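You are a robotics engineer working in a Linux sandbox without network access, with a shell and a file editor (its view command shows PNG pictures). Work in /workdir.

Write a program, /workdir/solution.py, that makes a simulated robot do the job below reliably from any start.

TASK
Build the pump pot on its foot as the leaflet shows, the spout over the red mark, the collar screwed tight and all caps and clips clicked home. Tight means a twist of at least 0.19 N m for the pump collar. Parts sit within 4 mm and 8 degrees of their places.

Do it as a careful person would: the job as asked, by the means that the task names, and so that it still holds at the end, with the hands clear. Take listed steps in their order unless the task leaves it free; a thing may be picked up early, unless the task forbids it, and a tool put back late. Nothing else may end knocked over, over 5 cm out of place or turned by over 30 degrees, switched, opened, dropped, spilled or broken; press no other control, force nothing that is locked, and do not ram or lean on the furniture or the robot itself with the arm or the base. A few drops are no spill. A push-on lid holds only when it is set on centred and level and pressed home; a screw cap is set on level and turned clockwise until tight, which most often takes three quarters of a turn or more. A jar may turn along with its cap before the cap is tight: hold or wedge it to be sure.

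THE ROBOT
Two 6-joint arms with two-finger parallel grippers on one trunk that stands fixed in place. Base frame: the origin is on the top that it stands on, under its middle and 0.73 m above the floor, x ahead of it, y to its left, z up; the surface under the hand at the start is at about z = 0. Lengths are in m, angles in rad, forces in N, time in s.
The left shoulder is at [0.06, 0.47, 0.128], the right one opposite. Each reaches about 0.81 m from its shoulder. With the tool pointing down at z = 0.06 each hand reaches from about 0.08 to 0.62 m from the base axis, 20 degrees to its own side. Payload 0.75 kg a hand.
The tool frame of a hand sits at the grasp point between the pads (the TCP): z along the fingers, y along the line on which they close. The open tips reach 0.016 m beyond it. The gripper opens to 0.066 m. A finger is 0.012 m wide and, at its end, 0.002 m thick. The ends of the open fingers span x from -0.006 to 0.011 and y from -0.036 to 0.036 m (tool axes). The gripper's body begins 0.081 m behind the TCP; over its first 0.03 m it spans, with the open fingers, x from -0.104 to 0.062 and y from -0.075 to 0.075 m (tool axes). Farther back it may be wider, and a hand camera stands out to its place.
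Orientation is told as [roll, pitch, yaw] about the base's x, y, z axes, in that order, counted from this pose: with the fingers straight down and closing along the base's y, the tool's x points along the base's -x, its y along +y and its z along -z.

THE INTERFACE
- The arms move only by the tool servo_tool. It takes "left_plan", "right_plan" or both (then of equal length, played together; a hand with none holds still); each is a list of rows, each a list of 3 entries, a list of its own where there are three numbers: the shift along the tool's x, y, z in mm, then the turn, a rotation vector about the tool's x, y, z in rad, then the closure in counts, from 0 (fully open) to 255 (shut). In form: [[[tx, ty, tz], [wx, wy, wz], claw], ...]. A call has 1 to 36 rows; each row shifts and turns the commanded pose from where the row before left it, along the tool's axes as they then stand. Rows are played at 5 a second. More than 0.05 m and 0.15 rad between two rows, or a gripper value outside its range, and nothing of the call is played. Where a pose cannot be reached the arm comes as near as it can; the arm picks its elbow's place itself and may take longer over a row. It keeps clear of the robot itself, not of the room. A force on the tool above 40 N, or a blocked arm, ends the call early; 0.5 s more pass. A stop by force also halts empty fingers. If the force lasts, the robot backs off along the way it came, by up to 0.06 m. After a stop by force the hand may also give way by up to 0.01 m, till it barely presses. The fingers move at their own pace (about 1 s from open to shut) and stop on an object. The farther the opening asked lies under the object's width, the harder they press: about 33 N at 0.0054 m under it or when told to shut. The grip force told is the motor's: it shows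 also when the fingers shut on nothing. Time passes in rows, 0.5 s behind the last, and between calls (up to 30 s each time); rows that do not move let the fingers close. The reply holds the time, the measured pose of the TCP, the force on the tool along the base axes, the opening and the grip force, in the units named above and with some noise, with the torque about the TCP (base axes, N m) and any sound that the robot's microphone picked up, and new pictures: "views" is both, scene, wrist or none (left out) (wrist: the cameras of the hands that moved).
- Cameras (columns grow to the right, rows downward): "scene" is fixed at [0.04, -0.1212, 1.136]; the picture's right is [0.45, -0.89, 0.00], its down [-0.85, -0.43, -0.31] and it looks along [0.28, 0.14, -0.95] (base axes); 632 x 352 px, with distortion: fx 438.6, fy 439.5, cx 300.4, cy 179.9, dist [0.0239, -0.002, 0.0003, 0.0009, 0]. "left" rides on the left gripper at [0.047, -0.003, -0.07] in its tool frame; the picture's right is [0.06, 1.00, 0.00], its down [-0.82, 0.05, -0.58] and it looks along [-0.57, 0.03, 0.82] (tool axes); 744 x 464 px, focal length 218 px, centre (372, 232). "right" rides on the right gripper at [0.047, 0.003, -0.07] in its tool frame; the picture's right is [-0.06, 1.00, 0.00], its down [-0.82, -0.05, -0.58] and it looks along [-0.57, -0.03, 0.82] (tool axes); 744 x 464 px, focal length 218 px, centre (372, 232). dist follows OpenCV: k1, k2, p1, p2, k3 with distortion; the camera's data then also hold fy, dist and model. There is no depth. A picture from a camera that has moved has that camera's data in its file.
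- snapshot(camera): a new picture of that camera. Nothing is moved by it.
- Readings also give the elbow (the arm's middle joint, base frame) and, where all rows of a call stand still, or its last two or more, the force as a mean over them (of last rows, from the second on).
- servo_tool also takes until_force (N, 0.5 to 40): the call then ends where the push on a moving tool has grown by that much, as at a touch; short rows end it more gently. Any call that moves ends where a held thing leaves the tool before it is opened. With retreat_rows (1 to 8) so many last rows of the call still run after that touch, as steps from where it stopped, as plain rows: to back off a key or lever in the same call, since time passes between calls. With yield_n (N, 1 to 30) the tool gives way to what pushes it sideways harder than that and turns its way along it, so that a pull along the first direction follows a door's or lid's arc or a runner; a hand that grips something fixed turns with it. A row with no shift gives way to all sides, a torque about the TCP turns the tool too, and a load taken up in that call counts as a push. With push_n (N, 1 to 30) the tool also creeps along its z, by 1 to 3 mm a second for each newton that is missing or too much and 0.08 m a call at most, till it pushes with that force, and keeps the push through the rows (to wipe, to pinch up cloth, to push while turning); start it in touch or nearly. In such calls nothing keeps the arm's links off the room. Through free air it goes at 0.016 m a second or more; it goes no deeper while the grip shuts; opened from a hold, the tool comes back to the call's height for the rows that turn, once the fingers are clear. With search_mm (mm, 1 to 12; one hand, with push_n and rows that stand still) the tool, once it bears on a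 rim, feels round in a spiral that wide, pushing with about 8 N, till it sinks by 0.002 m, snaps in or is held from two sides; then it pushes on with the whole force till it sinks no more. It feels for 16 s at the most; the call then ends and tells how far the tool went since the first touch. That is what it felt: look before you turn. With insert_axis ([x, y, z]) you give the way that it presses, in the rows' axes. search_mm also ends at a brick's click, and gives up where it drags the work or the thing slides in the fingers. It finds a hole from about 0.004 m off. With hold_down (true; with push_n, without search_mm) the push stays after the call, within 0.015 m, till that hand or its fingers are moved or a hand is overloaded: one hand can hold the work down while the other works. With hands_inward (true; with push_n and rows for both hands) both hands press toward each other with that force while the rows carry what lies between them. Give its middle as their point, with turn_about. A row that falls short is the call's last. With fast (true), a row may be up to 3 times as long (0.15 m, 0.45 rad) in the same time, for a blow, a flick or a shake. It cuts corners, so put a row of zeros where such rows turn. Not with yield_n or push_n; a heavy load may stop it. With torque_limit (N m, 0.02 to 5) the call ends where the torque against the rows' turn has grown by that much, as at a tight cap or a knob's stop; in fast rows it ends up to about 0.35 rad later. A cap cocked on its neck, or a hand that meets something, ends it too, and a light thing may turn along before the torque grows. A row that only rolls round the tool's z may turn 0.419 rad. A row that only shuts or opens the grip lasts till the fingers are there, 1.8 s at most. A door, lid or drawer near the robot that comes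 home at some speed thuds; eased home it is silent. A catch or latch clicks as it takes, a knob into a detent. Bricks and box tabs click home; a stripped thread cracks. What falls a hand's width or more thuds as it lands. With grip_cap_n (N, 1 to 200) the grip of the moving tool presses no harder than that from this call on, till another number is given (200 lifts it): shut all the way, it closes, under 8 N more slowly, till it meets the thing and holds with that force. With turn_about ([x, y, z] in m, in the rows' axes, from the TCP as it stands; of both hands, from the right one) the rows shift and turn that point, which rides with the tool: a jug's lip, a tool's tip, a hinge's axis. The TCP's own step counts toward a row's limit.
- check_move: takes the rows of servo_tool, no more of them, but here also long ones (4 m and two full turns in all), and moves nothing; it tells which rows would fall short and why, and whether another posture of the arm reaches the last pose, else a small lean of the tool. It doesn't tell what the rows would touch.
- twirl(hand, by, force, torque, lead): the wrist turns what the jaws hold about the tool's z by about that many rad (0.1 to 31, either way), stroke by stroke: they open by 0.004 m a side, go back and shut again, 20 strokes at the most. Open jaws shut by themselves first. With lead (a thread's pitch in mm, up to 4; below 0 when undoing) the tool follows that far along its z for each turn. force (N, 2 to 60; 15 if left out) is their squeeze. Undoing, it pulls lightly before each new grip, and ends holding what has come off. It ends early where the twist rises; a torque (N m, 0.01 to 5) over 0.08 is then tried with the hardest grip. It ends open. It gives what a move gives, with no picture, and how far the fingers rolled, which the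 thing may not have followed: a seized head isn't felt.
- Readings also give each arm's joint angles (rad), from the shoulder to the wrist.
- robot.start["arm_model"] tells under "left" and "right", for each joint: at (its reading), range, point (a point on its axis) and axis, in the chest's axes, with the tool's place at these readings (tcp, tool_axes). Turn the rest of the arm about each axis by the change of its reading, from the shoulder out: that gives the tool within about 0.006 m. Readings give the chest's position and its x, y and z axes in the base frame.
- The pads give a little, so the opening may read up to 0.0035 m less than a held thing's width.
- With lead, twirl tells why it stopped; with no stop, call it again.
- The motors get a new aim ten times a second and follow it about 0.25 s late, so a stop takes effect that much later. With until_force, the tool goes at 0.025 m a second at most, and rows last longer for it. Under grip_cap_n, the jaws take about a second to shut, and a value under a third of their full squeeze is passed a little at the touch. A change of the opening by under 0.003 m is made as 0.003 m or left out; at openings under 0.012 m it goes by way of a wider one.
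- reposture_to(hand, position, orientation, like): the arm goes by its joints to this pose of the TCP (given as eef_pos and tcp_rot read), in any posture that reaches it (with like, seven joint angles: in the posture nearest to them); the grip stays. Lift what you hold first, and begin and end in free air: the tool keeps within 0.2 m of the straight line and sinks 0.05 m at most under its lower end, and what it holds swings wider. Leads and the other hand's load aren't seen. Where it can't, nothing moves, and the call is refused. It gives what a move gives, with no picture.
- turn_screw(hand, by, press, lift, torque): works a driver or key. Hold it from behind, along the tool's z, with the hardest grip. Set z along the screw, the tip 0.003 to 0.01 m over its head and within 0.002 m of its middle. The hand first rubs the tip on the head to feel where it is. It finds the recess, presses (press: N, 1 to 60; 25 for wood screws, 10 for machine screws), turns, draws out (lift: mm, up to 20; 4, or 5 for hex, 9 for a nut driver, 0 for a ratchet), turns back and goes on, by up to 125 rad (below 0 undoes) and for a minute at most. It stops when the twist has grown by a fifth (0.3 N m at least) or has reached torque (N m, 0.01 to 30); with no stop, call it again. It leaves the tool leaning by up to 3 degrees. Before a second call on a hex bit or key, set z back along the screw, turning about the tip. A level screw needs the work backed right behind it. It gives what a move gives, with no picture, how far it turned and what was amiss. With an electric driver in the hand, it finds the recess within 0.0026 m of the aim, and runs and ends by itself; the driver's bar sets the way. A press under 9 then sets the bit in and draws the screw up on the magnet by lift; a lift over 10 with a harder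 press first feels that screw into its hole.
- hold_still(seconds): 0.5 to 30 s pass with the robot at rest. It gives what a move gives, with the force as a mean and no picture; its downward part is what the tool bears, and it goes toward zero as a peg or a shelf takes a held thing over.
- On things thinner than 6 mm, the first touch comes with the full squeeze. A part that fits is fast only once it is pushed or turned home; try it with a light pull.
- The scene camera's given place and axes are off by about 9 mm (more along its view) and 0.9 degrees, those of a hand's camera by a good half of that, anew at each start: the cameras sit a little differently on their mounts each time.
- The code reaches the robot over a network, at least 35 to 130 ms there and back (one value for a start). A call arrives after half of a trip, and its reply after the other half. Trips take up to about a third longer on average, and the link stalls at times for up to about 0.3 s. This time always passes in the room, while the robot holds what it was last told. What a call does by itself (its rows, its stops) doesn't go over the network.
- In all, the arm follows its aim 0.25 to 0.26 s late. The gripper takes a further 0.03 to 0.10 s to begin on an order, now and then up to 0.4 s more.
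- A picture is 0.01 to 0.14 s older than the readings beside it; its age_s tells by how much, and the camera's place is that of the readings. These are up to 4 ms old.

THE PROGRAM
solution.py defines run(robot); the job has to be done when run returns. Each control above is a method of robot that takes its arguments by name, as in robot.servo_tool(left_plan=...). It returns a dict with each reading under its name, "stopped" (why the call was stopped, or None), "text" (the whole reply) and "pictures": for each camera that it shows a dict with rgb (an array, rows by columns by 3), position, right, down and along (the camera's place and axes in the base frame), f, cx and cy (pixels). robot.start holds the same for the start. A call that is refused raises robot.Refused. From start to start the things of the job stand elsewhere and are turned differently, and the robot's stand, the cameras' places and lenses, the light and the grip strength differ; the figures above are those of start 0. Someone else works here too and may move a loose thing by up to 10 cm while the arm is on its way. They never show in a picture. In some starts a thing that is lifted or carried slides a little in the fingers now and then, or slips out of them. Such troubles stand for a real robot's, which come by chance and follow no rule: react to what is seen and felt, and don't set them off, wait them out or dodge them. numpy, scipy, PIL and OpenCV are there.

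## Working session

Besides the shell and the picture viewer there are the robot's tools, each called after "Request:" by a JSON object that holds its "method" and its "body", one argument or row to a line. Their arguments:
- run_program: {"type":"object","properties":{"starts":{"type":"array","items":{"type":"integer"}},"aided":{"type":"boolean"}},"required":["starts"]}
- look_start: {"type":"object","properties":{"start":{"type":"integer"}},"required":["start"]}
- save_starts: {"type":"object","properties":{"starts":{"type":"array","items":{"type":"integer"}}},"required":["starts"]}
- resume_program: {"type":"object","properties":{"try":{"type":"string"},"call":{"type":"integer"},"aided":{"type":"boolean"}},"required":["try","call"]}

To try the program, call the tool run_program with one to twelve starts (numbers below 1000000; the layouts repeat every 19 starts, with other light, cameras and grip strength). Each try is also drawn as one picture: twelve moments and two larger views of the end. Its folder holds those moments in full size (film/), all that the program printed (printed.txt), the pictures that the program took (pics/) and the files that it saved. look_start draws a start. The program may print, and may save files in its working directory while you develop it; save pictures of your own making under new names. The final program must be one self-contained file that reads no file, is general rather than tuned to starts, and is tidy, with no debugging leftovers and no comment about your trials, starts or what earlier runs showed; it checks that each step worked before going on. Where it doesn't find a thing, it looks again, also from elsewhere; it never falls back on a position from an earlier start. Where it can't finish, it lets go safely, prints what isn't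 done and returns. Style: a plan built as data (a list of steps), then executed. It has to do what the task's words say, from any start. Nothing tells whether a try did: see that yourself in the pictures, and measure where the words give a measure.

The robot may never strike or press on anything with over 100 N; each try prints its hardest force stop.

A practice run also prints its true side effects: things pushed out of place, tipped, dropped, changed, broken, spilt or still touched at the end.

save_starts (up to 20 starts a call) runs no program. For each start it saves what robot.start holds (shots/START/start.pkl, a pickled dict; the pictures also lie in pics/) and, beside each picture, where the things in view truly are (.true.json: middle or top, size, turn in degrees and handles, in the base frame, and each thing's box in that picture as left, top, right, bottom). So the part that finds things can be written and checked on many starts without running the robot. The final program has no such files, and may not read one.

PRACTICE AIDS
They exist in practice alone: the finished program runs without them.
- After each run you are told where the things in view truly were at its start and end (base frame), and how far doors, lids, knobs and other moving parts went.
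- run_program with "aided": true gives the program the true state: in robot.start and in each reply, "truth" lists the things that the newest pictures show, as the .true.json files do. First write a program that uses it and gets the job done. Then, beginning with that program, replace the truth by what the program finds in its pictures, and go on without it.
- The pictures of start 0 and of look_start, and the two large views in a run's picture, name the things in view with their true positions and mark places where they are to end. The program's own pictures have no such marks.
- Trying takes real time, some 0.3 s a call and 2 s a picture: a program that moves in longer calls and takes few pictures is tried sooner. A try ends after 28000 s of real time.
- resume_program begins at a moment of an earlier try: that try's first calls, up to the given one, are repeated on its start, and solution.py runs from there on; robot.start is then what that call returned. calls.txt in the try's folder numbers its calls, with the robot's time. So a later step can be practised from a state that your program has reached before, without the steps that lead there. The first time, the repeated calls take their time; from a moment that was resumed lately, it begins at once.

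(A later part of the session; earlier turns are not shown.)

```bash
cd /workdir && cat src/s6_survey.py
```

```text
# ---------------------------------------------------------------- finding things, and calibrating by them

CELL = 0.004
GRID = np.dstack(np.meshgrid(np.arange(-0.06, 0.8, CELL), np.arange(-0.74, 0.74, CELL), indexing="ij"))
TABLE = (GRID[..., 0] > 0) & (GRID[..., 0] < 0.64) & (abs(GRID[..., 1]) < 0.7)
COLOURS = {     # ranges of hue, saturation and brightness, all against the table's colour
    "yellow": ((-88, -74), (0.22, 1.8), (-1.2, 0.9)),
    "gold": ((-84, -64), (0.25, 1.8), (-1.6, 0.9)),
    "orange": ((-27, -11), (0.55, 1.5), (-1.7, 0.5)),
    "red": ((-11, 7), (0.4, 1.5), (-1.7, 0.5)),
    "blue": ((145, 168), (0.33, 1.1), (-1.3, 0.7)),
    "tan": ((-60, -40), (0.17, 0.4), (-0.8, 0.8)),
    "wood": ((-68, -48), (0.28, 0.9), (-1.2, 0.6)),
    "cream": ((-70, 25), (0.035, 0.19), (-0.8, 0.9)),
    "white": ((-999, 999), (-0.1, 0.1), (0.2, 1.3)),
    "bright": ((-999, 999), (-0.15, 0.15), (0.08, 1.5)),
    "black": ((-999, 999), (-0.14, 0.14), (-2.4, -0.35)),
    "metal": ((-999, 999), (-0.17, 0.17), (-1.2, 1.3)),
}
ON_TABLE = np.array([0.01, 0.01, 0.08, 0.004, 0.004, 0.0004])       # how far a thing may be off: turns and shifts
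ASLANT = np.array([0.06, 0.06, 0.06, 0.003, 0.003, 0.004])
ON_POT = np.array([0.015, 0.015, 0.04, 0.0015, 0.0015, 0.001])
PERCHED = np.array([0.1, 0.1, 0.05, 0.002, 0.002, 0.005])
IN_HAND = np.array([0.03, 0.04, 0.02, 0.001, 0.0006, 0.001])
SLID = np.array([0.06, 0.25, 0.05, 0.003, 0.0008, 0.004])
ARM_ERRORS = np.r_[np.full(6, 0.03), np.full(2, 0.006), np.full(3, 0.004), np.full(3, 0.01), np.full(3, 0.005)]


def shades_of(view):
    """Hue, saturation and brightness of each pixel, against those of the table nearby."""
    if view.shades is None:
        logs = np.log((view.rgb + np.float32(10)) / (view.arm.table + 10).astype(np.float32))
        warm, cool, bright = logs[..., 0] - logs[..., 1], logs[..., 2] - logs[..., 1], logs.mean(-1)
        plain = view.free * (np.hypot(warm, cool) < 0.045) * (abs(bright) < 0.55)
        light, weight = (cv2.blur(cv2.blur(a.astype(np.float32), (75, 75)), (75, 75)) for a in (bright * plain, plain))
        view.shades = np.dstack([np.degrees(np.arctan2(cool, warm)), np.hypot(warm, cool),
                                 bright - light / (weight + 0.03)]).astype(np.float16)
    return view.shades


def likeness(shades, colour):
    """How well each pixel has that colour, from 0 to 1."""
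    low, high = np.array(COLOURS[colour], np.float32).T
    squares = ((2 * shades.astype(np.float32) - low - high) / (high - low)) ** 2
    return 1 / (1 + np.square(np.square(squares)) @ np.ones(3, np.float32))


def table_colour(views):
    spots = np.c_[RANDOM.uniform((0.1, -0.35), (0.5, 0.35), (2000, 2)), np.zeros(2000)]
    pixels = [view.project(spots) for view in views]
    return np.median(np.vstack([view.sample(view.rgb, uv)[view.sees(uv)] for view, uv in zip(views, pixels)]), 0)


def evidence(view, colour):
    """A picture that is bright where a thing of that colour may be. Metal shows by its edges and glints."""
    image = likeness(shades_of(view), colour)
    if colour == "metal":
        grey = cv2.GaussianBlur(np.log(view.rgb[..., 1] + np.float32(20)), (0, 0), 0.8)
        slope = np.hypot(*np.gradient(grey))
        image = cv2.GaussianBlur(image * np.clip(slope / 0.06 - 0.15, 0, 1), (0, 0), 1.2)
    return image


def probes(shape, rest, colour):
    """Points on top of a shape that lies in that pose, and points just beside it."""
    above = apply(inv(rest), UP / 2)
    on = shape.edges(above, shape.radius / 10)[0] if colour == "metal" else shape.wire(shape.radius / 10)
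    on = RANDOM.permutation(on[~shape.hides(above, on + 0.002 * unit(above))])
    off = RANDOM.uniform(shape.low - 0.015, shape.high + 0.015, (5000, 3))
    off = apply(rest, off[abs(shape.distance(off) - 0.012) < 0.004])
    off = off[(off[:, 2] > 0) & ~shape.hides(above * 10, apply(inv(rest), off * [1, 1, 0]))]
    return apply(rest, on[:80]), off[:80]


def score_maps(views, colour, patterns):
    """For each pattern of probes, at each cell of the grid: how much more evidence there is on them than off."""
    images = [np.dstack([evidence(view, colour) * view.free, view.free]).astype(np.float32) for view in views]
    layers = {}

    def layer(k):
        total = np.zeros(GRID.shape, np.float32)
        plane = np.array([[0, CELL, GRID[0, 0, 0]], [CELL, 0, GRID[0, 0, 1]], [0, 0, k * CELL], [0, 0, 1]])
        for view, image in zip(views, images):
            lens = np.array([[view.f, 0, view.centre[0]], [0, view.f, view.centre[1]], [0, 0, 1]])
            H = lens @ inv(view.T)[:3] @ plane
            depth = H[2, 0] * np.arange(GRID.shape[1]) + H[2, 1] * np.arange(len(GRID))[:, None] + H[2, 2]
            weight = (depth > 0.03) / (1 + (depth / 0.4) ** 2)
            total += cv2.warpPerspective(image, H, GRID.shape[1::-1], flags=cv2.WARP_INVERSE_MAP) * weight[..., None]
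        return total[..., 0] / (total[..., 1] + 0.15)

    def mean_at(points):
        total = 0
        for i, j, k in np.rint(points / CELL).astype(int):
            layers[k] = layers[k] if k in layers else layer(k)
            total = total + np.roll(layers[k], (-i, -j), (0, 1))
        return total / len(points)

    return np.array([mean_at(on) - mean_at(off) for on, off in patterns])


def best_views(views, shape, T, count=4):
    """The pictures that show most of a shape at T."""
    points = apply(T, shape.points)
    worth = [view.sees(view.project(points)).mean() ** 2 / (0.1 + norm(view.T[:3, 3] - points.mean(0))) for view in views]
    return [views[k] for k in np.argsort(worth)[::-1][:count] if worth[k] > 0.1]


def match(shape, colour, T, views, spread, frame=None, others=()):
    """Fits a shape, and tells also how much of what shows of it has the colour."""
    found, shares = fit(shape, T, views, spread, frame, others), [np.zeros(15)]
    for view in views:
        _, uv, normals, _ = view.outline(shape, found.T, others)
        if len(uv):
            inside = uv[:, None] + normals[:, None] * np.array([[-2.5], [-1], [0.5]])
            shares.append(likeness(view.pick(shades_of(view), inside), colour).max(1))
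    found.colour = np.concatenate(shares).mean()
    return found


def search(part, rests, views, region):
    """The best fit of a part that lies in one of these poses on a cell of the region."""
    spins = [turn(Z, np.arange(24 if tilt_of(rest) > 0.1 or part.spins < 3 else 1) * np.pi / 12) for rest in rests]
    poses, scores = [spun @ rest for rest, turns in zip(rests, spins) for spun in turns], 0
    for colour in (part.colour,) + part.cues:
        patterns = [probes(part.shape, rest, colour) for rest in rests]
        scores += region * score_maps(views, colour, [(apply(spun, on), apply(spun, off))
                                                      for (on, off), turns in zip(patterns, spins) for spun in turns])
    best, worth, top, play = Fit(shift()), 0, scores.max(), 0.003 + 0.08 * part.shape.radius
    for attempt in range(30):
        if not scores.max() > 0.45 * top > 0 or attempt > 5 and best.quality > 0.45:
            break
        k, i, j = np.unravel_index(scores.argmax(), scores.shape)
        T = shift(*GRID[i, j]) @ poses[k]
        found = match(part.shape, part.colour, T, best_views(views, part.shape, T), [0.01, 0.01, 0.13, play, play, 0.0005])
        if found.quality * scores.max() ** 0.5 > worth:
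            best, worth = found, found.quality * scores.max() ** 0.5
        alike = [norm(untwist(inv(poses[k]) @ other)[:3]) < 0.3 for other in poses]
        scores[np.array(alike)[:, None, None] & (norm(GRID - GRID[i, j]) < 2.5 * play)] = 0
    return best


def right_way_round(part, T, views, others=()):
    """The pose of a part that looks much the same when it is turned, or lies at a slant on something else."""
    views, middle = best_views(views, part.shape, T, 6), shift(*part.shape.middle)
    if part.key:
        key, body = Shape(blocks=[block * 1000 for block in part.shape.blocks]), Shape(part.shape.profile * 1000)
        fits = [match(key, part.key, T @ spun, views, [1e-4, 1e-4, 0.1, 3e-4, 3e-4, 3e-4], T, [(body, T), *others])
                for spun in turn(Z, np.arange(24) * np.pi / 12)]
    elif part.keyed:
        halves = [np.eye(4)] + [middle @ turn(axis, np.pi) @ inv(middle) for axis in (X, Y, Z)]
        fits = [match(part.shape, part.colour, T @ half, views, ON_TABLE, others=others) for half in halves]
    else:
        fits = [match(part.shape, part.colour, T, views, spread, others=others) for spread in (ON_TABLE, ASLANT)]
        fits[1].match *= 0.88
    return max(fits, key=lambda found: found.quality).T


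def finger_sightings(arm, views):
    """Places an arm's camera by the fingers that it sees; gives where points of them show."""
    in_tool = [copy(view) for view in views]
    for view in in_tool:
        view.T, view.own, view.free = arm.lens(), [], np.ones_like(view.free)
    view = in_tool[0]
    T = fit(fingertips(view.width), np.eye(4), in_tool, [0.015] * 3 + [0.005] * 3, arm.lens()).T
    arm.errors[11:] = untwist(inv(arm.mount) @ inv(T) @ arm.lens())
    points = np.array([(x, side * (view.width / 2 + y), z)
                       for side in (-1, 1) for x, y, z in ((0.003, 0, 0.016), (0, 0.012, -0.03))])
    return [(view, None, point, view.project(apply(T, point))) for point in points]


def rough_sightings(name, views):
    """Where a thing of a rare colour shows in each picture, while the pictures do not yet agree."""
    part = PARTS[name]
    pattern = [probes(part.shape, shift(), part.colour)]
    maps = np.array([score_maps([view], part.colour, pattern)[0] for view in views]) * TABLE
    votes = sum(cv2.dilate(cv2.blur(scores, (3, 3)), np.ones((15, 15), np.uint8)) for scores in maps)
    spot = GRID.reshape(-1, 2)[cv2.blur(votes, (15, 15)).argmax()]
    maps = (maps * (norm(GRID - spot) < 0.05)).reshape(len(views), -1)
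    return [(view, name, np.r_[spot, part.shape.middle[2]],
             view.project(np.r_[GRID.reshape(-1, 2)[scores.argmax()], part.shape.middle[2]]))
            for view, scores in zip(views, maps) if scores.max() > 0.6 * maps.max()]


def calibrate(arms, sightings, blur):
    """Finds the errors of the arms, and the places of things, that explain where the things show in the pictures.

    A sighting is (view, name, point, pixel); the point of a fingertip, which has no name, is in the tool's frame.
    """
    names = sorted({name for _, name, _, _ in sightings if name})
    groups = []
    for arm in arms:
        own = [(view.q, names.index(name) if name else -1, point, (pixel - view.centre) / view.f)
               for view, name, point, pixel in sightings if view.arm is arm]
        groups.append([np.array(column) for column in zip(*own)])

    def misses(x):
        moves = np.pad(x[34:].reshape(-1, 2), ((0, 1), (0, 1)))
        found = []
        for arm, errors, (qs, which, points, rays) in zip(arms, x[:34].reshape(2, 17), groups):
            cameras = np.where((which < 0)[:, None, None], np.eye(4), arm.tool(qs, errors)) @ arm.lens(errors)
            local = ((points + moves[which] - cameras[:, :3, 3])[:, None] @ cameras[:, :3, :3])[:, 0]
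            miss = (local[:, :2] / local[:, 2:] - rays) / (blur / np.maximum(local[:, 2:], 0.15))
            found.append((miss / (1 + (miss ** 2).sum(1, keepdims=True) / 4) ** 0.4).ravel())
        return np.concatenate(found + [x[:34] / np.tile(ARM_ERRORS, 2)])

    x = least_squares(misses, np.r_[arms[0].errors, arms[1].errors, np.zeros(2 * len(names))], x_scale=0.01,
                      max_nfev=30).x
    arms[0].errors, arms[1].errors = x[:34].reshape(2, 17)
    moves = dict(zip(names, x[34:].reshape(-1, 2)))
    return {name: point[:2] + moves[name] for _, name, point, _ in sightings if name}


SURVEY = np.array([[0.4, 0.2, 1.2, 0.5, 1.6, 1.5], [0.1, 0.0, 1.5, 0.6, 1.6, 1.4], [0.0, -0.7, 2.1, 0.4, 1.4, 2.2],
                   [1.1, 0.1, 1.5, -0.6, 1.5, 1.6], [1.2, 0.4, 1.0, 0.4, 1.8, 1.2], [1.5, 0.6, 0.8, -0.7, 1.7, -1.1],
                   [0.7, -0.1, 1.5, -0.4, 1.9, -1.7], [0.5, -0.6, 2.2, -0.6, 1.6, -1.6],
                   [0.1, -0.2, 1.7, -0.3, 1.6, -1.5]])      # postures from which an arm sees its side of the table
LANDMARKS = ("neck seal", "liner seat", "trim band", "press cap", "ball ring")
ROUND = LANDMARKS + ("pivot cap", "foot", "push plate", "bottom pan", "shoulder", "bellows", "collar")
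THINGS = ROUND + ("handle holder", "glass liner", "steel jacket", "riser stand", "riser tube", "spout", "spring")
AREA = Shape([(0, 0), (110, 0), (110, 100), (0, 100)])      # where a thing is looked for that has been moved
SURE = 0.33     # the least quality of a fit that counts as having found a thing


class Eyes:
    """Takes the pictures, and keeps the scene up to date by them."""

    def __init__(self, scene):
        self.scene = scene

    def look(self, arm):
        picture = arm.play([arm.aim], views="wrist")["pictures"][arm.side]
        other = self.scene.other(arm)
        balls = [np.column_stack(one.balls(one.q, hand_balls(one.width))) for one in (arm, other)]
        return View(picture, arm, np.vstack([balls[0][:4], balls[1]]) + [0, 0, 0, 0.003])

    def look_round(self, arms, stray=0.0):
        views = []
        for arm in arms:
            self.scene.park(self.scene.other(arm))
            for q in SURVEY + RANDOM.uniform(-stray, stray, SURVEY.shape):
                if self.scene.clearance(arm, q[None], self.scene.load(arm)) > 0.01:
                    self.scene.go(arm, q)
                    views.append(self.look(arm))
            self.scene.park(arm)
            views.append(self.look(arm))
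        return views

    def look_at(self, shape, T, taken=(), but=(), slant=1.1):
        """A close picture of a shape at T, from another side than those taken already."""
        scene, target, choices = self.scene, apply(T, shape.middle), []
        things = [(other, inv(at) @ T) for other, at in scene.things(but) + scene.room[1:]
                  if norm(apply(at, other.middle) - target) < other.radius + 0.12]
        angles = RANDOM.uniform(0, (2 * np.pi, slant, 2 * np.pi), (400, 3)).T
        tools = shift(*target) @ turn(Z, angles[0]) @ turn(Y, np.pi - angles[1]) @ turn(Z, angles[2])
        tools = np.array([tool @ shift(0.03, 0, -shape.radius - RANDOM.uniform(0.06, 0.2)) for tool in tools])
        for arm in [arm for arm in scene.arms if arm not in scene.held]:
            qs = arm.joints(tools)
            qs = qs[(qs[:, 4] > 0.4) & (qs[:, 2] > 0.6)]
            for q in qs[scene.clearance(arm, qs, scene.load(arm)) > 0.029][:40] if len(qs) else []:
                eye = (arm.tool(q) @ arm.lens())[:3, 3]
                local = apply(inv(T), eye)
                points = shape.edges(local, shape.radius / 4)[0]
                hidden = np.any([other.hides(apply(into, local), apply(into, points + unit(local - points) * 0.002))
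                                 for other, into in things] + [np.zeros(len(points))], 0)
                fresh = min([norm(unit(eye - target) - unit(view.T[:3, 3] - target)) for view in taken] + [0.9])
                choices.append(((1 - hidden.mean()) * (0.2 + fresh) / norm(eye - target) - 0.15 * norm(q - arm.q), arm, q))
        for _, arm, q in sorted(choices, key=lambda choice: -choice[0])[:3]:
            with suppress(NoWay):
                scene.go(arm, q)
                return self.look(arm)
        raise Trouble("no camera gets a view of that place")

    def locate(self, name, views, spread):
        """Measures a thing where it is thought to be."""
        scene, part = self.scene, PARTS[name]
        held = [(PARTS[other].shape, arm.tool() @ inv(grasp)) for arm, (other, grasp) in scene.held.items()]
        return match(part.shape, part.colour, scene.at[name], views, spread, others=scene.things([name]) + held)

    def measure_hold(self, view):
        """Measures how the part sits in the hand, which it may have slid in; gives how well the edges match."""
        name, grasp = self.scene.held[view.arm]
        pad = view.tool @ shift(*PAD)

        def swung(angle, spread=SLID):
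            T = pad @ turn(Y, angle) @ inv(grasp @ shift(*PAD))
            return match(PARTS[name].shape, PARTS[name].colour, T, [view], spread, pad, self.scene.things())

        firm, slid = swung(0, IN_HAND), swung(0)
        if slid.quality < 0.45:
            slid = max(slid, *map(swung, (-0.6, -0.4, -0.2, 0.2, 0.4, 0.6)), key=lambda found: found.quality)
        found = slid if slid.quality > 1.15 * firm.quality else firm
        if found.match > 0.25:
            self.scene.held[view.arm] = name, inv(found.T) @ view.tool
        return found.match

    def measure_seat(self, name, goal, highest, views):
        """Measures a part that has been let go: at its goal, or caught anywhere up to that far above it."""
        def tried(height, spread):
            self.scene.at[name] = shift(z=height) @ goal
            found = self.locate(name, views, spread)
            found.match *= found.count / (found.count + 15) * (1 if spread is ON_POT else 0.83)
            return found

        fits = [tried(0, ON_POT), tried(0, PERCHED)]
        if fits[0].quality < 0.45:
            fits += [tried(height, PERCHED) for height in np.arange(0.008, highest + 0.006, 0.008)]
        found = max(fits, key=lambda found: found.quality)
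        self.scene.at[name] = found.T
        return found

    def review(self, view):
        """Doubts the things on the table that ought to show well in a picture and do not."""
        scene = self.scene
        for name in set(THINGS) - set(scene.pot) - scene.doubts & set(scene.at):
            shape, T = PARTS[name].shape, scene.at[name]
            if norm(T[:3, 3] - view.T[:3, 3]) < 0.5 and view.sees(view.project(apply(T, shape.points))).mean() > 0.5:
                found = self.locate(name, [view], ON_TABLE)
                if found.count > 50 and found.quality < 0.85 * SURE:
                    scene.doubts.add(name)

    def find(self, name, views, region, rests=None, but=()):
        """Searches a region for a thing, in the pictures less what else is known; gives the best fit."""
        scene, part = self.scene, PARTS[name]
        known = [thing for thing in scene.fixtures() if thing[0] not in (ROOM, UNSEEN)] + scene.things([name, *but])
        cells = np.c_[GRID[region], np.full(region.sum(), 0.01)]
        region = region.copy()
        region[region] = np.min([shape.distance(apply(inv(T), cells))
                                 for shape, T in scene.fixtures() if shape is not UNSEEN], 0) > 0.01
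        found = search(part, rests or part.rests, [view.without(known + view.own) for view in views], region)
        if found.quality > SURE and (part.keyed or tilt_of(found.T) > 0.1):
            found.T = right_way_round(part, found.T, views, scene.things([name, *but]))
        return found

    def calibrate_by(self, sightings, blurs, views):
        for blur in blurs:
            places = calibrate(self.scene.arms, sightings, blur)
        for view in views:
            view.orient()
        for name, place in places.items():
            self.scene.at[name] = pose(turn(Z, yaw_of(self.scene.at.get(name, shift())))[:3, :3], np.r_[place, 0])

    def sightings(self, names, views, play):
        """Where each of these upright things shows in each picture."""
        found = []
        for name in names:
            shape, T = PARTS[name].shape, self.scene.at[name]
            for view in best_views(views, shape, T, 12):
                seen = self.locate(name, [view], [1e-3] * 3 + [play] * 3)
                if seen.match > 0.4 and seen.colour > 0.4 and norm(view.T[:3, 3] - T[:3, 3]) < 0.55:
                    found.append((view, name, apply(T, np.r_[0, 0, shape.middle[2]]),
                                  view.project(apply(seen.T, np.r_[0, 0, shape.middle[2]]))))
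        return found

    def survey(self, views):
        """Calibrates the arms by the pictures and finds the things in them."""
        scene, fingers = self.scene, []
        for arm in scene.arms:
            own = [view for view in views if view.arm is arm]
            fingers += finger_sightings(arm, own[:6])
            for view in own:
                view.orient()
            arm.table = table_colour(own)
        bare = [view.without(view.own) for view in views]
        self.calibrate_by(fingers + sum((rough_sightings(name, bare) for name in LANDMARKS), []), (0.01, 0.003), views)
        for play in (0.006, 0.002):
            self.calibrate_by(fingers + self.sightings(LANDMARKS, views, play), (play / 2, play / 4), views)
        shelf = self.find("shelf", views, TABLE & (GRID[..., 0] > 0.45) & (abs(GRID[..., 1]) < 0.3))
        if shelf.quality < 0.15:
            raise Trouble("the shelf with the leaflet is not to be seen")
        scene.at["shelf"], scene.room = shelf.T, [(ROOM, shelf.T), (LEAFLET, shelf.T)]
        for name in THINGS:
            found = self.find(name, views, TABLE)
            self.note(name, found.T)
            if found.quality < SURE:
                scene.doubts.add(name)
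            if name == ROUND[-1]:
                sightings = self.sightings([one for one in ROUND if one not in scene.doubts], views, 0.002)
                self.calibrate_by(fingers + sightings, (0.001, 0.0005), views)

    def note(self, name, T):
        self.scene.at[name] = T
        self.scene.doubts.discard(name)
        if name == "handle holder" and "handle" not in self.scene.pot:
            self.note("handle", T @ shift(z=0.007))

    def find_again(self, name):
        """Looks for a thing round where it was, then over the whole table; tells whether it is found."""
        scene, views = self.scene, []
        if name not in scene.doubts:
            return True
        for arm in scene.held:
            scene.park(arm)
        if name in scene.pot:       # the pot is known by its widest part
            marker = [one for one in ("foot", "bottom pan", "trim band") if one in scene.pot][-1]
            along, rests = scene.pot, [shift(z=scene.at[marker][2, 3])]
        elif name == "handle" and norm((scene.at[name] - scene.at["handle holder"])[:3, 3]) < 0.015:
            marker, along, rests = "handle holder", [name], None
        else:
            marker, along, rests = name, [], PARTS[name].rests + PARTS[name].fallen
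        last = scene.at[marker]
        for reach in (0.14, np.inf):
            if reach < 1:
                for _ in range(3):
                    views.append(self.look_at(AREA, shift(*last[:2, 3]), views, along, 0.6))
            else:
                views += self.look_round([arm for arm in scene.arms if arm not in scene.held], 0.15)
            found = self.find(marker, views, TABLE & (norm(GRID - last[:2, 3]) < reach), rests, along)
            if found.quality > SURE:
                break
        else:
            return False
        scene.doubts.discard(name)
        if name in scene.pot:
            scene.move_pot(shift(*(found.T - last)[:2, 3]))
            for one in {"foot", "shoulder"} & set(scene.pot):
                scene.at[one] = right_way_round(PARTS[one], scene.at[one], views, scene.things([one]))
        else:
            self.note(marker, found.T)
        return True
```

```bash
cd /workdir && cat src/s7_job.py
```

```text
# ---------------------------------------------------------------- the job

@dataclass
class Step:
    action: str
    part: str = ""
    on: str = ""            # the part of the pot that it is centred by
    height: float = 0.0     # of its underside in the finished pot
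    entry: float = 0.0      # how far above that it first meets the pot
    lift: float = 0.0       # how far above that it has to be carried, if farther
    let_go: float = 0.0     # how far above that the fingers have to let it go
    press: float = 0.0      # the most force that it is pressed with to click home
    offset: float = 0.0     # of its place, from the axis toward the red mark
    aside: float = 0.0      # how far from behind the pot it is brought in


PLAN = [
    Step("survey"),
    Step("fit", "ball ring", "foot", 0.008, entry=0.008),
    Step("fit", "bottom pan", "foot", 0.016, entry=0.016),
    Step("fit", "pivot cap", "bottom pan", 0.020, entry=0.012, press=25),
    Step("fit", "liner seat", "bottom pan", 0.020, entry=0.016),
    Step("fit", "glass liner", "bottom pan", 0.038, entry=0.008),
    Step("fit", "steel jacket", "bottom pan", 0.0205, entry=0.024, lift=0.152),
    Step("fit", "trim band", "steel jacket", 0.044, entry=0.107, let_go=0.102),
    Step("fit", "neck seal", "glass liner", 0.151, entry=0.021, let_go=0.0195),
    Step("fit", "shoulder", "steel jacket", 0.141, entry=0.010, lift=0.036, press=30),
    Step("fit", "riser tube", "shoulder", 0.052, entry=0.119, lift=0.171, let_go=0.054),
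    Step("fit", "spout", "shoulder", 0.1635, entry=0.010, press=27, offset=0.0563),
    Step("fit", "bellows", "shoulder", 0.186, entry=0.0375, let_go=0.0205),
    Step("fit", "spring", "shoulder", 0.1895, entry=0.025, lift=0.034, let_go=0.012),
    Step("fit", "push plate", "shoulder", 0.216, entry=0.007),
    Step("fit", "collar", "shoulder", 0.218, entry=0.006, lift=0.027),
    Step("screw", "collar", "shoulder", 0.212),
    Step("fit", "press cap", "collar", 0.236, entry=0.008, press=27),
    Step("fit", "handle", "shoulder", 0.1635, entry=0.013, press=27, aside=0.05),
    Step("align", "handle"),
]

ATTEMPTS = 5
PECKS = [(0, 0)] + [(r * np.cos(a), r * np.sin(a)) for r, count in ((0.0013, 5), (0.0026, 8))
                    for a in np.arange(count) * 2 * np.pi * 3 / count]      # where a part feels for its place
HOVER = 0.015           # how far over the pot a part is held for a look
THREAD = 0.003 / (2 * np.pi)
DRAG = 2.5              # the force that a hand reads as it goes down through free air
MARK = Shape(blocks=[FOOT.blocks[0] * 1000])


class Job:
    def __init__(self, robot):
        self.scene = Scene([Arm(robot, side) for side in ("left", "right")])
        self.eyes = Eyes(self.scene)
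        self.failures = 0       # in the step at hand

    # ---- taking and letting go

    def approach(self, name, hold, spread):
        """Brings the open fingers round a part, by a close look at it; gives the tool's pose there."""
        arm, scene, before = hold.arm, self.scene, self.scene.at[name]
        arm.jaws(opening_for(hold.width, hold.room))
        scene.go(arm, arm.reach(before @ hold.alike @ hold.grasp @ shift(z=-BACK_OFF)))
        view = self.eyes.look(arm)
        found = self.eyes.locate(name, [view], spread)
        if found.quality < SURE / (1 + self.failures) or norm((found.T - before)[:3, 3]) > 0.008:
            scene.doubts.add(name)
            raise Trouble(f"the {name} is not where it was")
        scene.at[name] = found.T if PARTS[name].spins < 3 or PARTS[name].keyed else (
            found.T @ turn(Z, -yaw_of(inv(before) @ found.T)))
        self.eyes.review(view)
        if any(norm((scene.at[other] - before)[:2, 3]) < 0.25 for other in scene.doubts) and not self.failures:
            raise Trouble(f"something near the {name} has been moved")
        T = scene.at[name] @ hold.alike @ hold.grasp
        arm.glide(T @ shift(z=-0.022))
        arm.settle(T @ shift(z=-0.022), within=0.0015)
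        arm.glide(T @ shift(z=-0.004), 0.25)
        arm.nudge(T @ shift(z=-0.002))
        arm.settle(T, within=0.0008)
        return T

    def take(self, name, hold):
        arm, scene = hold.arm, self.scene
        scene.park(scene.other(arm))
        T = self.approach(name, hold, ON_TABLE)
        scene.held[arm] = name, inv(scene.at.pop(name) @ hold.alike) @ arm.tool()
        arm.jaws(0, PARTS[name].squeeze)
        arm.glide(shift(z=PARTS[name].rise) @ T, 0.2)
        arm.glide(scene.way_out(arm), 0.25)
        if self.eyes.measure_hold(self.eyes.look(arm)) < SURE / (1 + self.failures):
            arm.glide(shift(z=PARTS[name].rise) @ T, 0.25)
            arm.glide(T, 0.2)
            self.let_go(arm)
            scene.doubts.add(name)
            raise Trouble(f"the {name} does not sit right in the hand")

    def let_go(self, arm):
        """Eases off, opens the fingers and draws them back."""
        arm.nudge(arm.tool(), 0)
        gripped, opening = arm.width, opening_for(arm.width, 0.008)
        arm.jaws(opening)
        if arm.width < opening - 0.003:         # the fingers are not to stay wedged in anything
            arm.jaws((gripped + arm.width) / 2)
        if arm in self.scene.held:
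            name, grasp = self.scene.held.pop(arm)
            self.scene.at[name] = arm.tool() @ inv(grasp)
        arm.glide(arm.tool() @ shift(z=-BACK_OFF), 0.3)

    def lower(self, arm, T, point, force, until=-0.01, free=1.0):
        """Brings the tool straight down toward T, till a click, a push of that force, or the height until.

        Heights are those of a point in the tool's frame, over where it lies at T; above the height free it is in
        free air. It gives the height that is left.
        """
        def height():
            return (apply(arm.tool(), point) - apply(T, point))[2]

        push, arm.clicked = 0.0, False
        for _ in range(90):
            before = height()
            if before < until + 0.0007 or push > force + 12 or arm.clicked:
                break
            wanted = max(before - 0.003, until)
            arm.nudge(shift(z=wanted) @ T, 0.35 * (wanted > free),
                      arm.give(apply(arm.tool(), point), [0, 0, 0, 0, 0, -push]))
            felt = arm.force[2] - DRAG
            if felt > force and before - height() < 0.0008:
                break
            push += (height() - wanted) * (1000 if min(felt, force - 7) > 3 else 400 * (wanted <= free))
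        return height()

    def lower_part(self, arm, goal, *limits):
        grasp = self.scene.held[arm][1]
        return self.lower(arm, goal @ grasp, inv(grasp)[:3, 3], *limits)

    def put_down(self, arm, spots=()):
        """Sets the held part on the table: at one of the given spots if it can, else at a free one."""
        scene = self.scene
        name, grasp = scene.held[arm]
        for spot in [*spots, *(spot for rest in PARTS[name].rests for spot in scene.free_spots(name, rest, 25))]:
            with suppress(NoWay):
                spot = scene.turned_to_suit(arm, spot, UP * RISE)
                scene.go(arm, arm.reach(shift(z=RISE) @ spot @ grasp))
                break
        else:
            raise Trouble(f"there is no place to put the {name} down")
        self.eyes.measure_hold(self.eyes.look(arm))
        arm.glide(shift(z=0.008) @ spot @ scene.held[arm][1], 0.25)
        self.lower_part(arm, spot, 3, -0.006, 0.004)
        self.let_go(arm)
        scene.at[name] = shift(*(scene.at[name] - spot)[:2, 3]) @ spot
        found = self.eyes.locate(name, [self.eyes.look(arm)], ON_TABLE)
        if found.quality > SURE:
            scene.at[name] = found.T
        else:
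            scene.doubts.add(name)

    # ---- building

    def place_of(self, step):
        at = self.scene.at
        yaw = yaw_of(at["shoulder" if step.on == "shoulder" else "foot"])
        return shift(*at[step.on][:2, 3], step.height) @ turn(Z, yaw) @ shift(y=-step.offset)

    def sight(self, arm, step, goal, peep=False):
        """Measures the held part and the pot in one picture; gives the goal as it lies in that picture.

        With peep, the hand goes aside for a look at the pot if the part hides it.
        """
        view, scene = self.eyes.look(arm), self.scene
        if self.eyes.measure_hold(view) < 0.6 * SURE / (1 + self.failures):
            self.put_down(arm)
            raise Trouble(f"the {step.part} is not to be seen in the hand")
        before, found = self.place_of(step), self.eyes.locate(step.on, [view], ON_POT)
        for side in (0.08, -0.08):
            q = arm.joints(shift(*view.tool[:2, 1] * side, 0.01) @ view.tool)
            if peep and found.count < 60 and np.isfinite(q).all() and scene.clearance(arm, q[None], scene.load(arm)) > 0.01:
                scene.go(arm, q)
                found = self.eyes.locate(step.on, [self.eyes.look(arm)], ON_POT)
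                scene.go(arm, view.q)
        if found.quality > 0.5 * SURE and found.count > 30:
            scene.move_pot(shift(*(found.T - scene.at[step.on])[:2, 3]))
            scene.at[step.on] = scene.at[step.on] @ turn(Z, yaw_of(inv(scene.at[step.on]) @ found.T) * PARTS[step.on].keyed)
        elif found.count > 100 * (1 + self.failures):
            scene.doubts.add("foot")
            raise Trouble("the pot is not where it was")
        return self.place_of(step) @ inv(before) @ goal

    def insert(self, arm, step, goal, way):
        """Carries the held part over the pot, feels it into its place, and lets it go."""
        scene, entry, top = self.scene, step.entry - step.let_go, way[2]

        def tool(height, x=0.0, y=0.0):
            return shift(x, y, height) @ goal @ scene.held[arm][1]

        if norm((arm.tool() - tool(0))[:2, 3]) > 0.02:
            scene.go(arm, arm.reach(tool(top, *way[:2])))
            goal = self.sight(arm, step, goal, peep=True)
            for height in [top] * (step.aside > 0 or step.lift > step.entry):
                arm.glide(tool(height), 0.3)
                arm.settle(tool(height), inv(scene.held[arm][1])[:3, 3], 0.001, 3)
        for count, aside in enumerate(PECKS):
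            if count % 5 == 1 or count == 0 and (step.aside or step.lift or self.failures):
                arm.glide(tool(entry + HOVER), 0.3)
                goal = self.sight(arm, step, goal)
            arm.glide(tool(entry + 0.008, *aside), 0.25)
            arm.settle(tool(entry + 0.005, *aside), inv(scene.held[arm][1])[:3, 3], 0.0007, 4)
            left = self.lower_part(arm, shift(*aside) @ goal, 4, 0.0 if step.let_go else -0.01, entry)
            entered = left < max(entry - 0.004, 0.003)
            if step.press and not arm.clicked and (entered or self.failures):
                self.lower_part(arm, shift(*aside) @ goal, step.press)
            if arm.clicked if step.press else entered:
                return self.let_go(arm)
        arm.glide(tool(top), 0.3)
        raise Trouble(f"the {step.part} does not go into its place")

    def ease_down(self, step):
        """Presses on the high side of a ring that has caught on its way down; gives the arm that did it."""
        scene, profile = self.scene, PARTS[step.part].shape.profile
        T, choices = scene.at[step.part], []
        side, lean, heading, roll = RANDOM.uniform((-0.6, 0, -1, -np.pi), (0.6, 1.1, 1, np.pi), (500, 4)).T
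        sides = turn(Z, np.arctan2(-T[1, 2], -T[0, 2]) + side)
        tools = sides @ turn(Z, heading) @ turn(Y, np.pi + lean) @ turn(Z, roll)
        inward = (tools[:, :3, 0] * sides[:, :3, 0]).sum(1) < 0
        corners = np.where(inward[:, None], (0.0083, 0, 0.016), (-0.0021, 0, 0.016))
        spots = scene.at[step.on][:3, 3] + sides[:, :3, 0] * (profile[:, 0].min() + 0.0012)
        spots[:, 2] = max(T[2, 3] - 0.012, step.height + 0.001) + profile[:, 1].max()
        tools[:, :3, 3] = spots - (tools[:, :3, :3] @ corners[..., None])[..., 0]
        start = T[2, 3] + profile[:, 0].max() * tilt_of(T) + profile[:, 1].max() + 0.01 - spots[0, 2]
        for arm in scene.arms:
            costs = scene.rate(arm, tools, 0.002, UP * start, scene.things([step.part]), 0.001) + 2 * side ** 2 + lean ** 2
            choices += [(costs[k], arm, tools[k], corners[k]) for k, in best_of(costs, 1)]
        if not choices:
            raise Trouble(f"no finger gets at the {step.part}")
        _, arm, end, corner = min(choices, key=lambda choice: choice[0])
        scene.park(scene.other(arm))
        arm.jaws(0.001)
        scene.go(arm, arm.reach(shift(z=start) @ end @ shift(z=-0.03)))
        found = self.eyes.locate(step.on, [self.eyes.look(arm)], ON_POT)
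        if found.quality > SURE:
            end = shift(*(found.T - scene.at[step.on])[:2, 3]) @ end
        arm.glide(shift(z=start) @ end, 0.25)
        arm.settle(shift(z=start) @ end, corner)
        self.lower(arm, end, corner, 7, 0.0, start - 0.008)
        arm.glide(shift(z=0.005) @ arm.tool() @ shift(z=-BACK_OFF), 0.3)
        arm.jaws(0.04)
        return arm

    def check_home(self, step, arm):
        """Sees to it that a part sits in its place, with pictures from other sides where one leaves a doubt."""
        scene, name, goal = self.scene, step.part, self.place_of(step)
        views = [self.eyes.look(arm)]
        self.eyes.review(views[0])
        for _ in range(12):
            found = self.eyes.measure_seat(name, goal, step.entry, views)
            seen = found.quality > (SURE if len(views) == 1 else 0.7 * SURE)
            if seen and abs(found.T - goal)[:3, 3].max() < 0.0035 and tilt_of(found.T) < 0.1:
                scene.at[name] = pose(turn(Z, yaw_of(found.T))[:3, :3], np.r_[found.T[:2, 3], step.height])
                return
            if len(views) < 3:
                scene.at[name] = found.T if seen else goal
                views.append(self.eyes.look_at(PARTS[name].shape, scene.at[name], views, [name]))
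            elif seen and step.let_go and found.T[2, 3] < step.height + step.entry - 0.002:
                views = [self.eyes.look(self.ease_down(step))]
            else:
                break
        if not seen:
            scene.doubts.add(name)
        raise Trouble(f"the {name} does not sit in its place")

    # ---- the steps

    def survey(self, _):
        self.eyes.survey(self.eyes.look_round(self.scene.arms))

    def fit(self, step):
        scene, name = self.scene, step.part
        for _ in range(6):
            goal, stop = shift(z=step.let_go) @ self.place_of(step), None
            way = goal[:3, 1] * step.aside + UP * (max(step.lift, step.entry) - step.let_go + HOVER)
            if not scene.held:
                wanted = scene.lying_on(name) or name
                if wanted == name:
                    hold, stop = scene.next_move(name, goal, way)
                else:
                    hold, stop = scene.next_move(wanted)
                self.take(wanted, hold)
            (arm, (wanted, _)), = scene.held.items()
            if wanted == name and stop is None:
                with suppress(NoRoom):
                    self.insert(arm, step, scene.turned_to_suit(arm, goal, way), way)
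                    if step.press:
                        scene.at[name] = self.place_of(step)
                    else:
                        self.check_home(step, arm)
                    return scene.pot.append(name)
            self.put_down(arm, [] if stop is None else [stop])
        raise Trouble(f"no hand can bring the {name} to its place")

    def screw(self, step):
        """One hand holds the tower of the pot; the other turns the collar stroke by stroke till it is tight."""
        scene = self.scene
        holding, turning = scene.screwing_holds()
        helper, arm = holding.arm, turning.arm
        scene.park(arm)
        self.approach("shoulder", holding, ON_POT)
        helper.jaws(0)
        self.approach("collar", turning, ON_POT)
        collar, turned, twists, tight = scene.at["collar"], 0.0, [], False

        def tool_at(angle):
            sunk = np.clip(THREAD * turned, 0, max(collar[2, 3] - step.height, 0))
            return shift(z=-sunk) @ collar @ turn(Z, -angle) @ turning.grasp

        while not tight and turned < 7 * np.pi:
            arm.jaws(0)
            angle, rise = 0.0, np.zeros(1)
            while angle < STROKE * np.pi / 12 and not tight:
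                stride = 0.14 if rise[-1] < 0.14 else 0.035
                angle, turned = angle + stride, turned + stride
                arm.nudge(tool_at(angle), 0, arm.give(collar[:3, 3], [0, 0, 0, 0, 0, -3 - 2 * self.failures]))
                twists.append(-arm.torque @ arm.tool()[:3, 2])
                rise = np.array(twists) - min(np.percentile(twists, 30), 0.15)
                tight = len(rise) > 1 and rise[-2:].min() > 0.42 or len(rise) > 16 and rise[-16:].min() > 0.24
            arm.nudge(arm.tool(), 0)
            arm.jaws(FULL_OPEN)
            if not tight:
                arm.travel([arm.reach(tool_at(back)) for back in np.linspace(angle, 0, 7)[1:]])
                arm.settle(tool_at(0), within=0.0012, tries=3)
        log('screwed', turned, np.round(twists, 2).tolist())  # DEV
        self.let_go(arm)
        self.let_go(helper)
        if not tight:
            raise Trouble("the collar does not get tight")
        self.check_home(step, arm)

    def align(self, step):
        """Turns the pot on its foot, by the handle, till the spout is over the red mark."""
        scene, eyes = self.scene, self.eyes
        for _ in range(4):
            views = []
            for shape, name in ((MARK, "foot"), (SHOULDER, "shoulder"), (MARK, "foot")):
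                views.append(eyes.look_at(shape, scene.at[name], views, [name]))
            for name in ("foot", "shoulder"):
                found = eyes.locate(name, views, ON_POT * [1, 1, 3, 1, 1, 1])
                if found.quality < 0.5 * SURE:
                    scene.doubts.add("foot")
                    raise Trouble(f"the {name} is not to be seen")
                scene.at[name] = found.T
            error = yaw_of(inv(scene.at["shoulder"]) @ scene.at["foot"])
            log('align error', np.degrees(error))  # DEV
            if abs(error) < 0.03:
                return
            scene.at[step.part] = scene.at["shoulder"] @ shift(z=(scene.at[step.part] - scene.at["shoulder"])[2, 3])
            hold = min((scene.best_hold(step.part, arm, scene.rate_grasps(arm, step.part, scene.at[step.part], UP * 0, ROOMY))
                        for arm in scene.arms), key=lambda hold: hold.cost)
            scene.park(scene.other(hold.arm))
            self.approach(step.part, hold, ON_POT)
            hold.arm.jaws(0)
            axis = shift(*scene.at["shoulder"][:2, 3])
            swing = axis @ turn(Z, np.clip(error, -0.5, 0.5)) @ inv(axis)
            T = swing @ hold.arm.tool()
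            hold.arm.glide(T, 0.2)
            hold.arm.settle(T, tries=3)
            self.let_go(hold.arm)
            for name in ("shoulder", "spout", step.part):
                scene.at[name] = swing @ scene.at[name]
        raise Trouble("the spout does not stay over the red mark")

    # ---- when something goes wrong

    def recover(self):
        """Takes the hands out of whatever they were in the midst of."""
        scene = self.scene
        for arm in scene.arms:
            if arm in scene.held and arm.width < EMPTY:
                name, grasp = scene.held.pop(arm)
                scene.at[name] = shift(*(arm.tool() @ inv(grasp))[:2, 3])
                scene.doubts.add(name)
            with suppress(Trouble):
                if scene.clearance(arm, arm.q[None], scene.load(arm)) > 0.01:
                    continue
                if arm in scene.held:
                    arm.glide(shift(z=0.03) @ arm.tool(), 0.25)
                else:
                    self.let_go(arm)

    def carry_out(self, step):
        """Does a step, with new attempts after a trouble; tells whether it is done."""
        for self.failures in range(ATTEMPTS):
            try:
                for name in sorted(self.scene.doubts):
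                    if not self.eyes.find_again(name) and name in self.scene.pot + [step.part]:
                        raise Trouble(f"the {name} is nowhere to be seen")
                    self.scene.doubts.discard(name)
                getattr(self, step.action)(step)
                return True
            except Trouble as trouble:
                print(f"{step.action} {step.part}: {trouble}")
                self.recover()
        return False

    def finish(self):
        """Puts down what a hand still holds, and takes the hands away."""
        for arm in self.scene.arms:
            with suppress(Trouble):
                if arm in self.scene.held:
                    self.put_down(arm)
                self.scene.park(arm)


def run(robot):
    job = Job(robot)
    left = list(PLAN)
    while left and job.carry_out(left[0]):
        left.pop(0)
    job.finish()
    print("Not done: " + ", ".join(f"{step.action} {step.part}" for step in left) if left else "The pump pot is built.")
```

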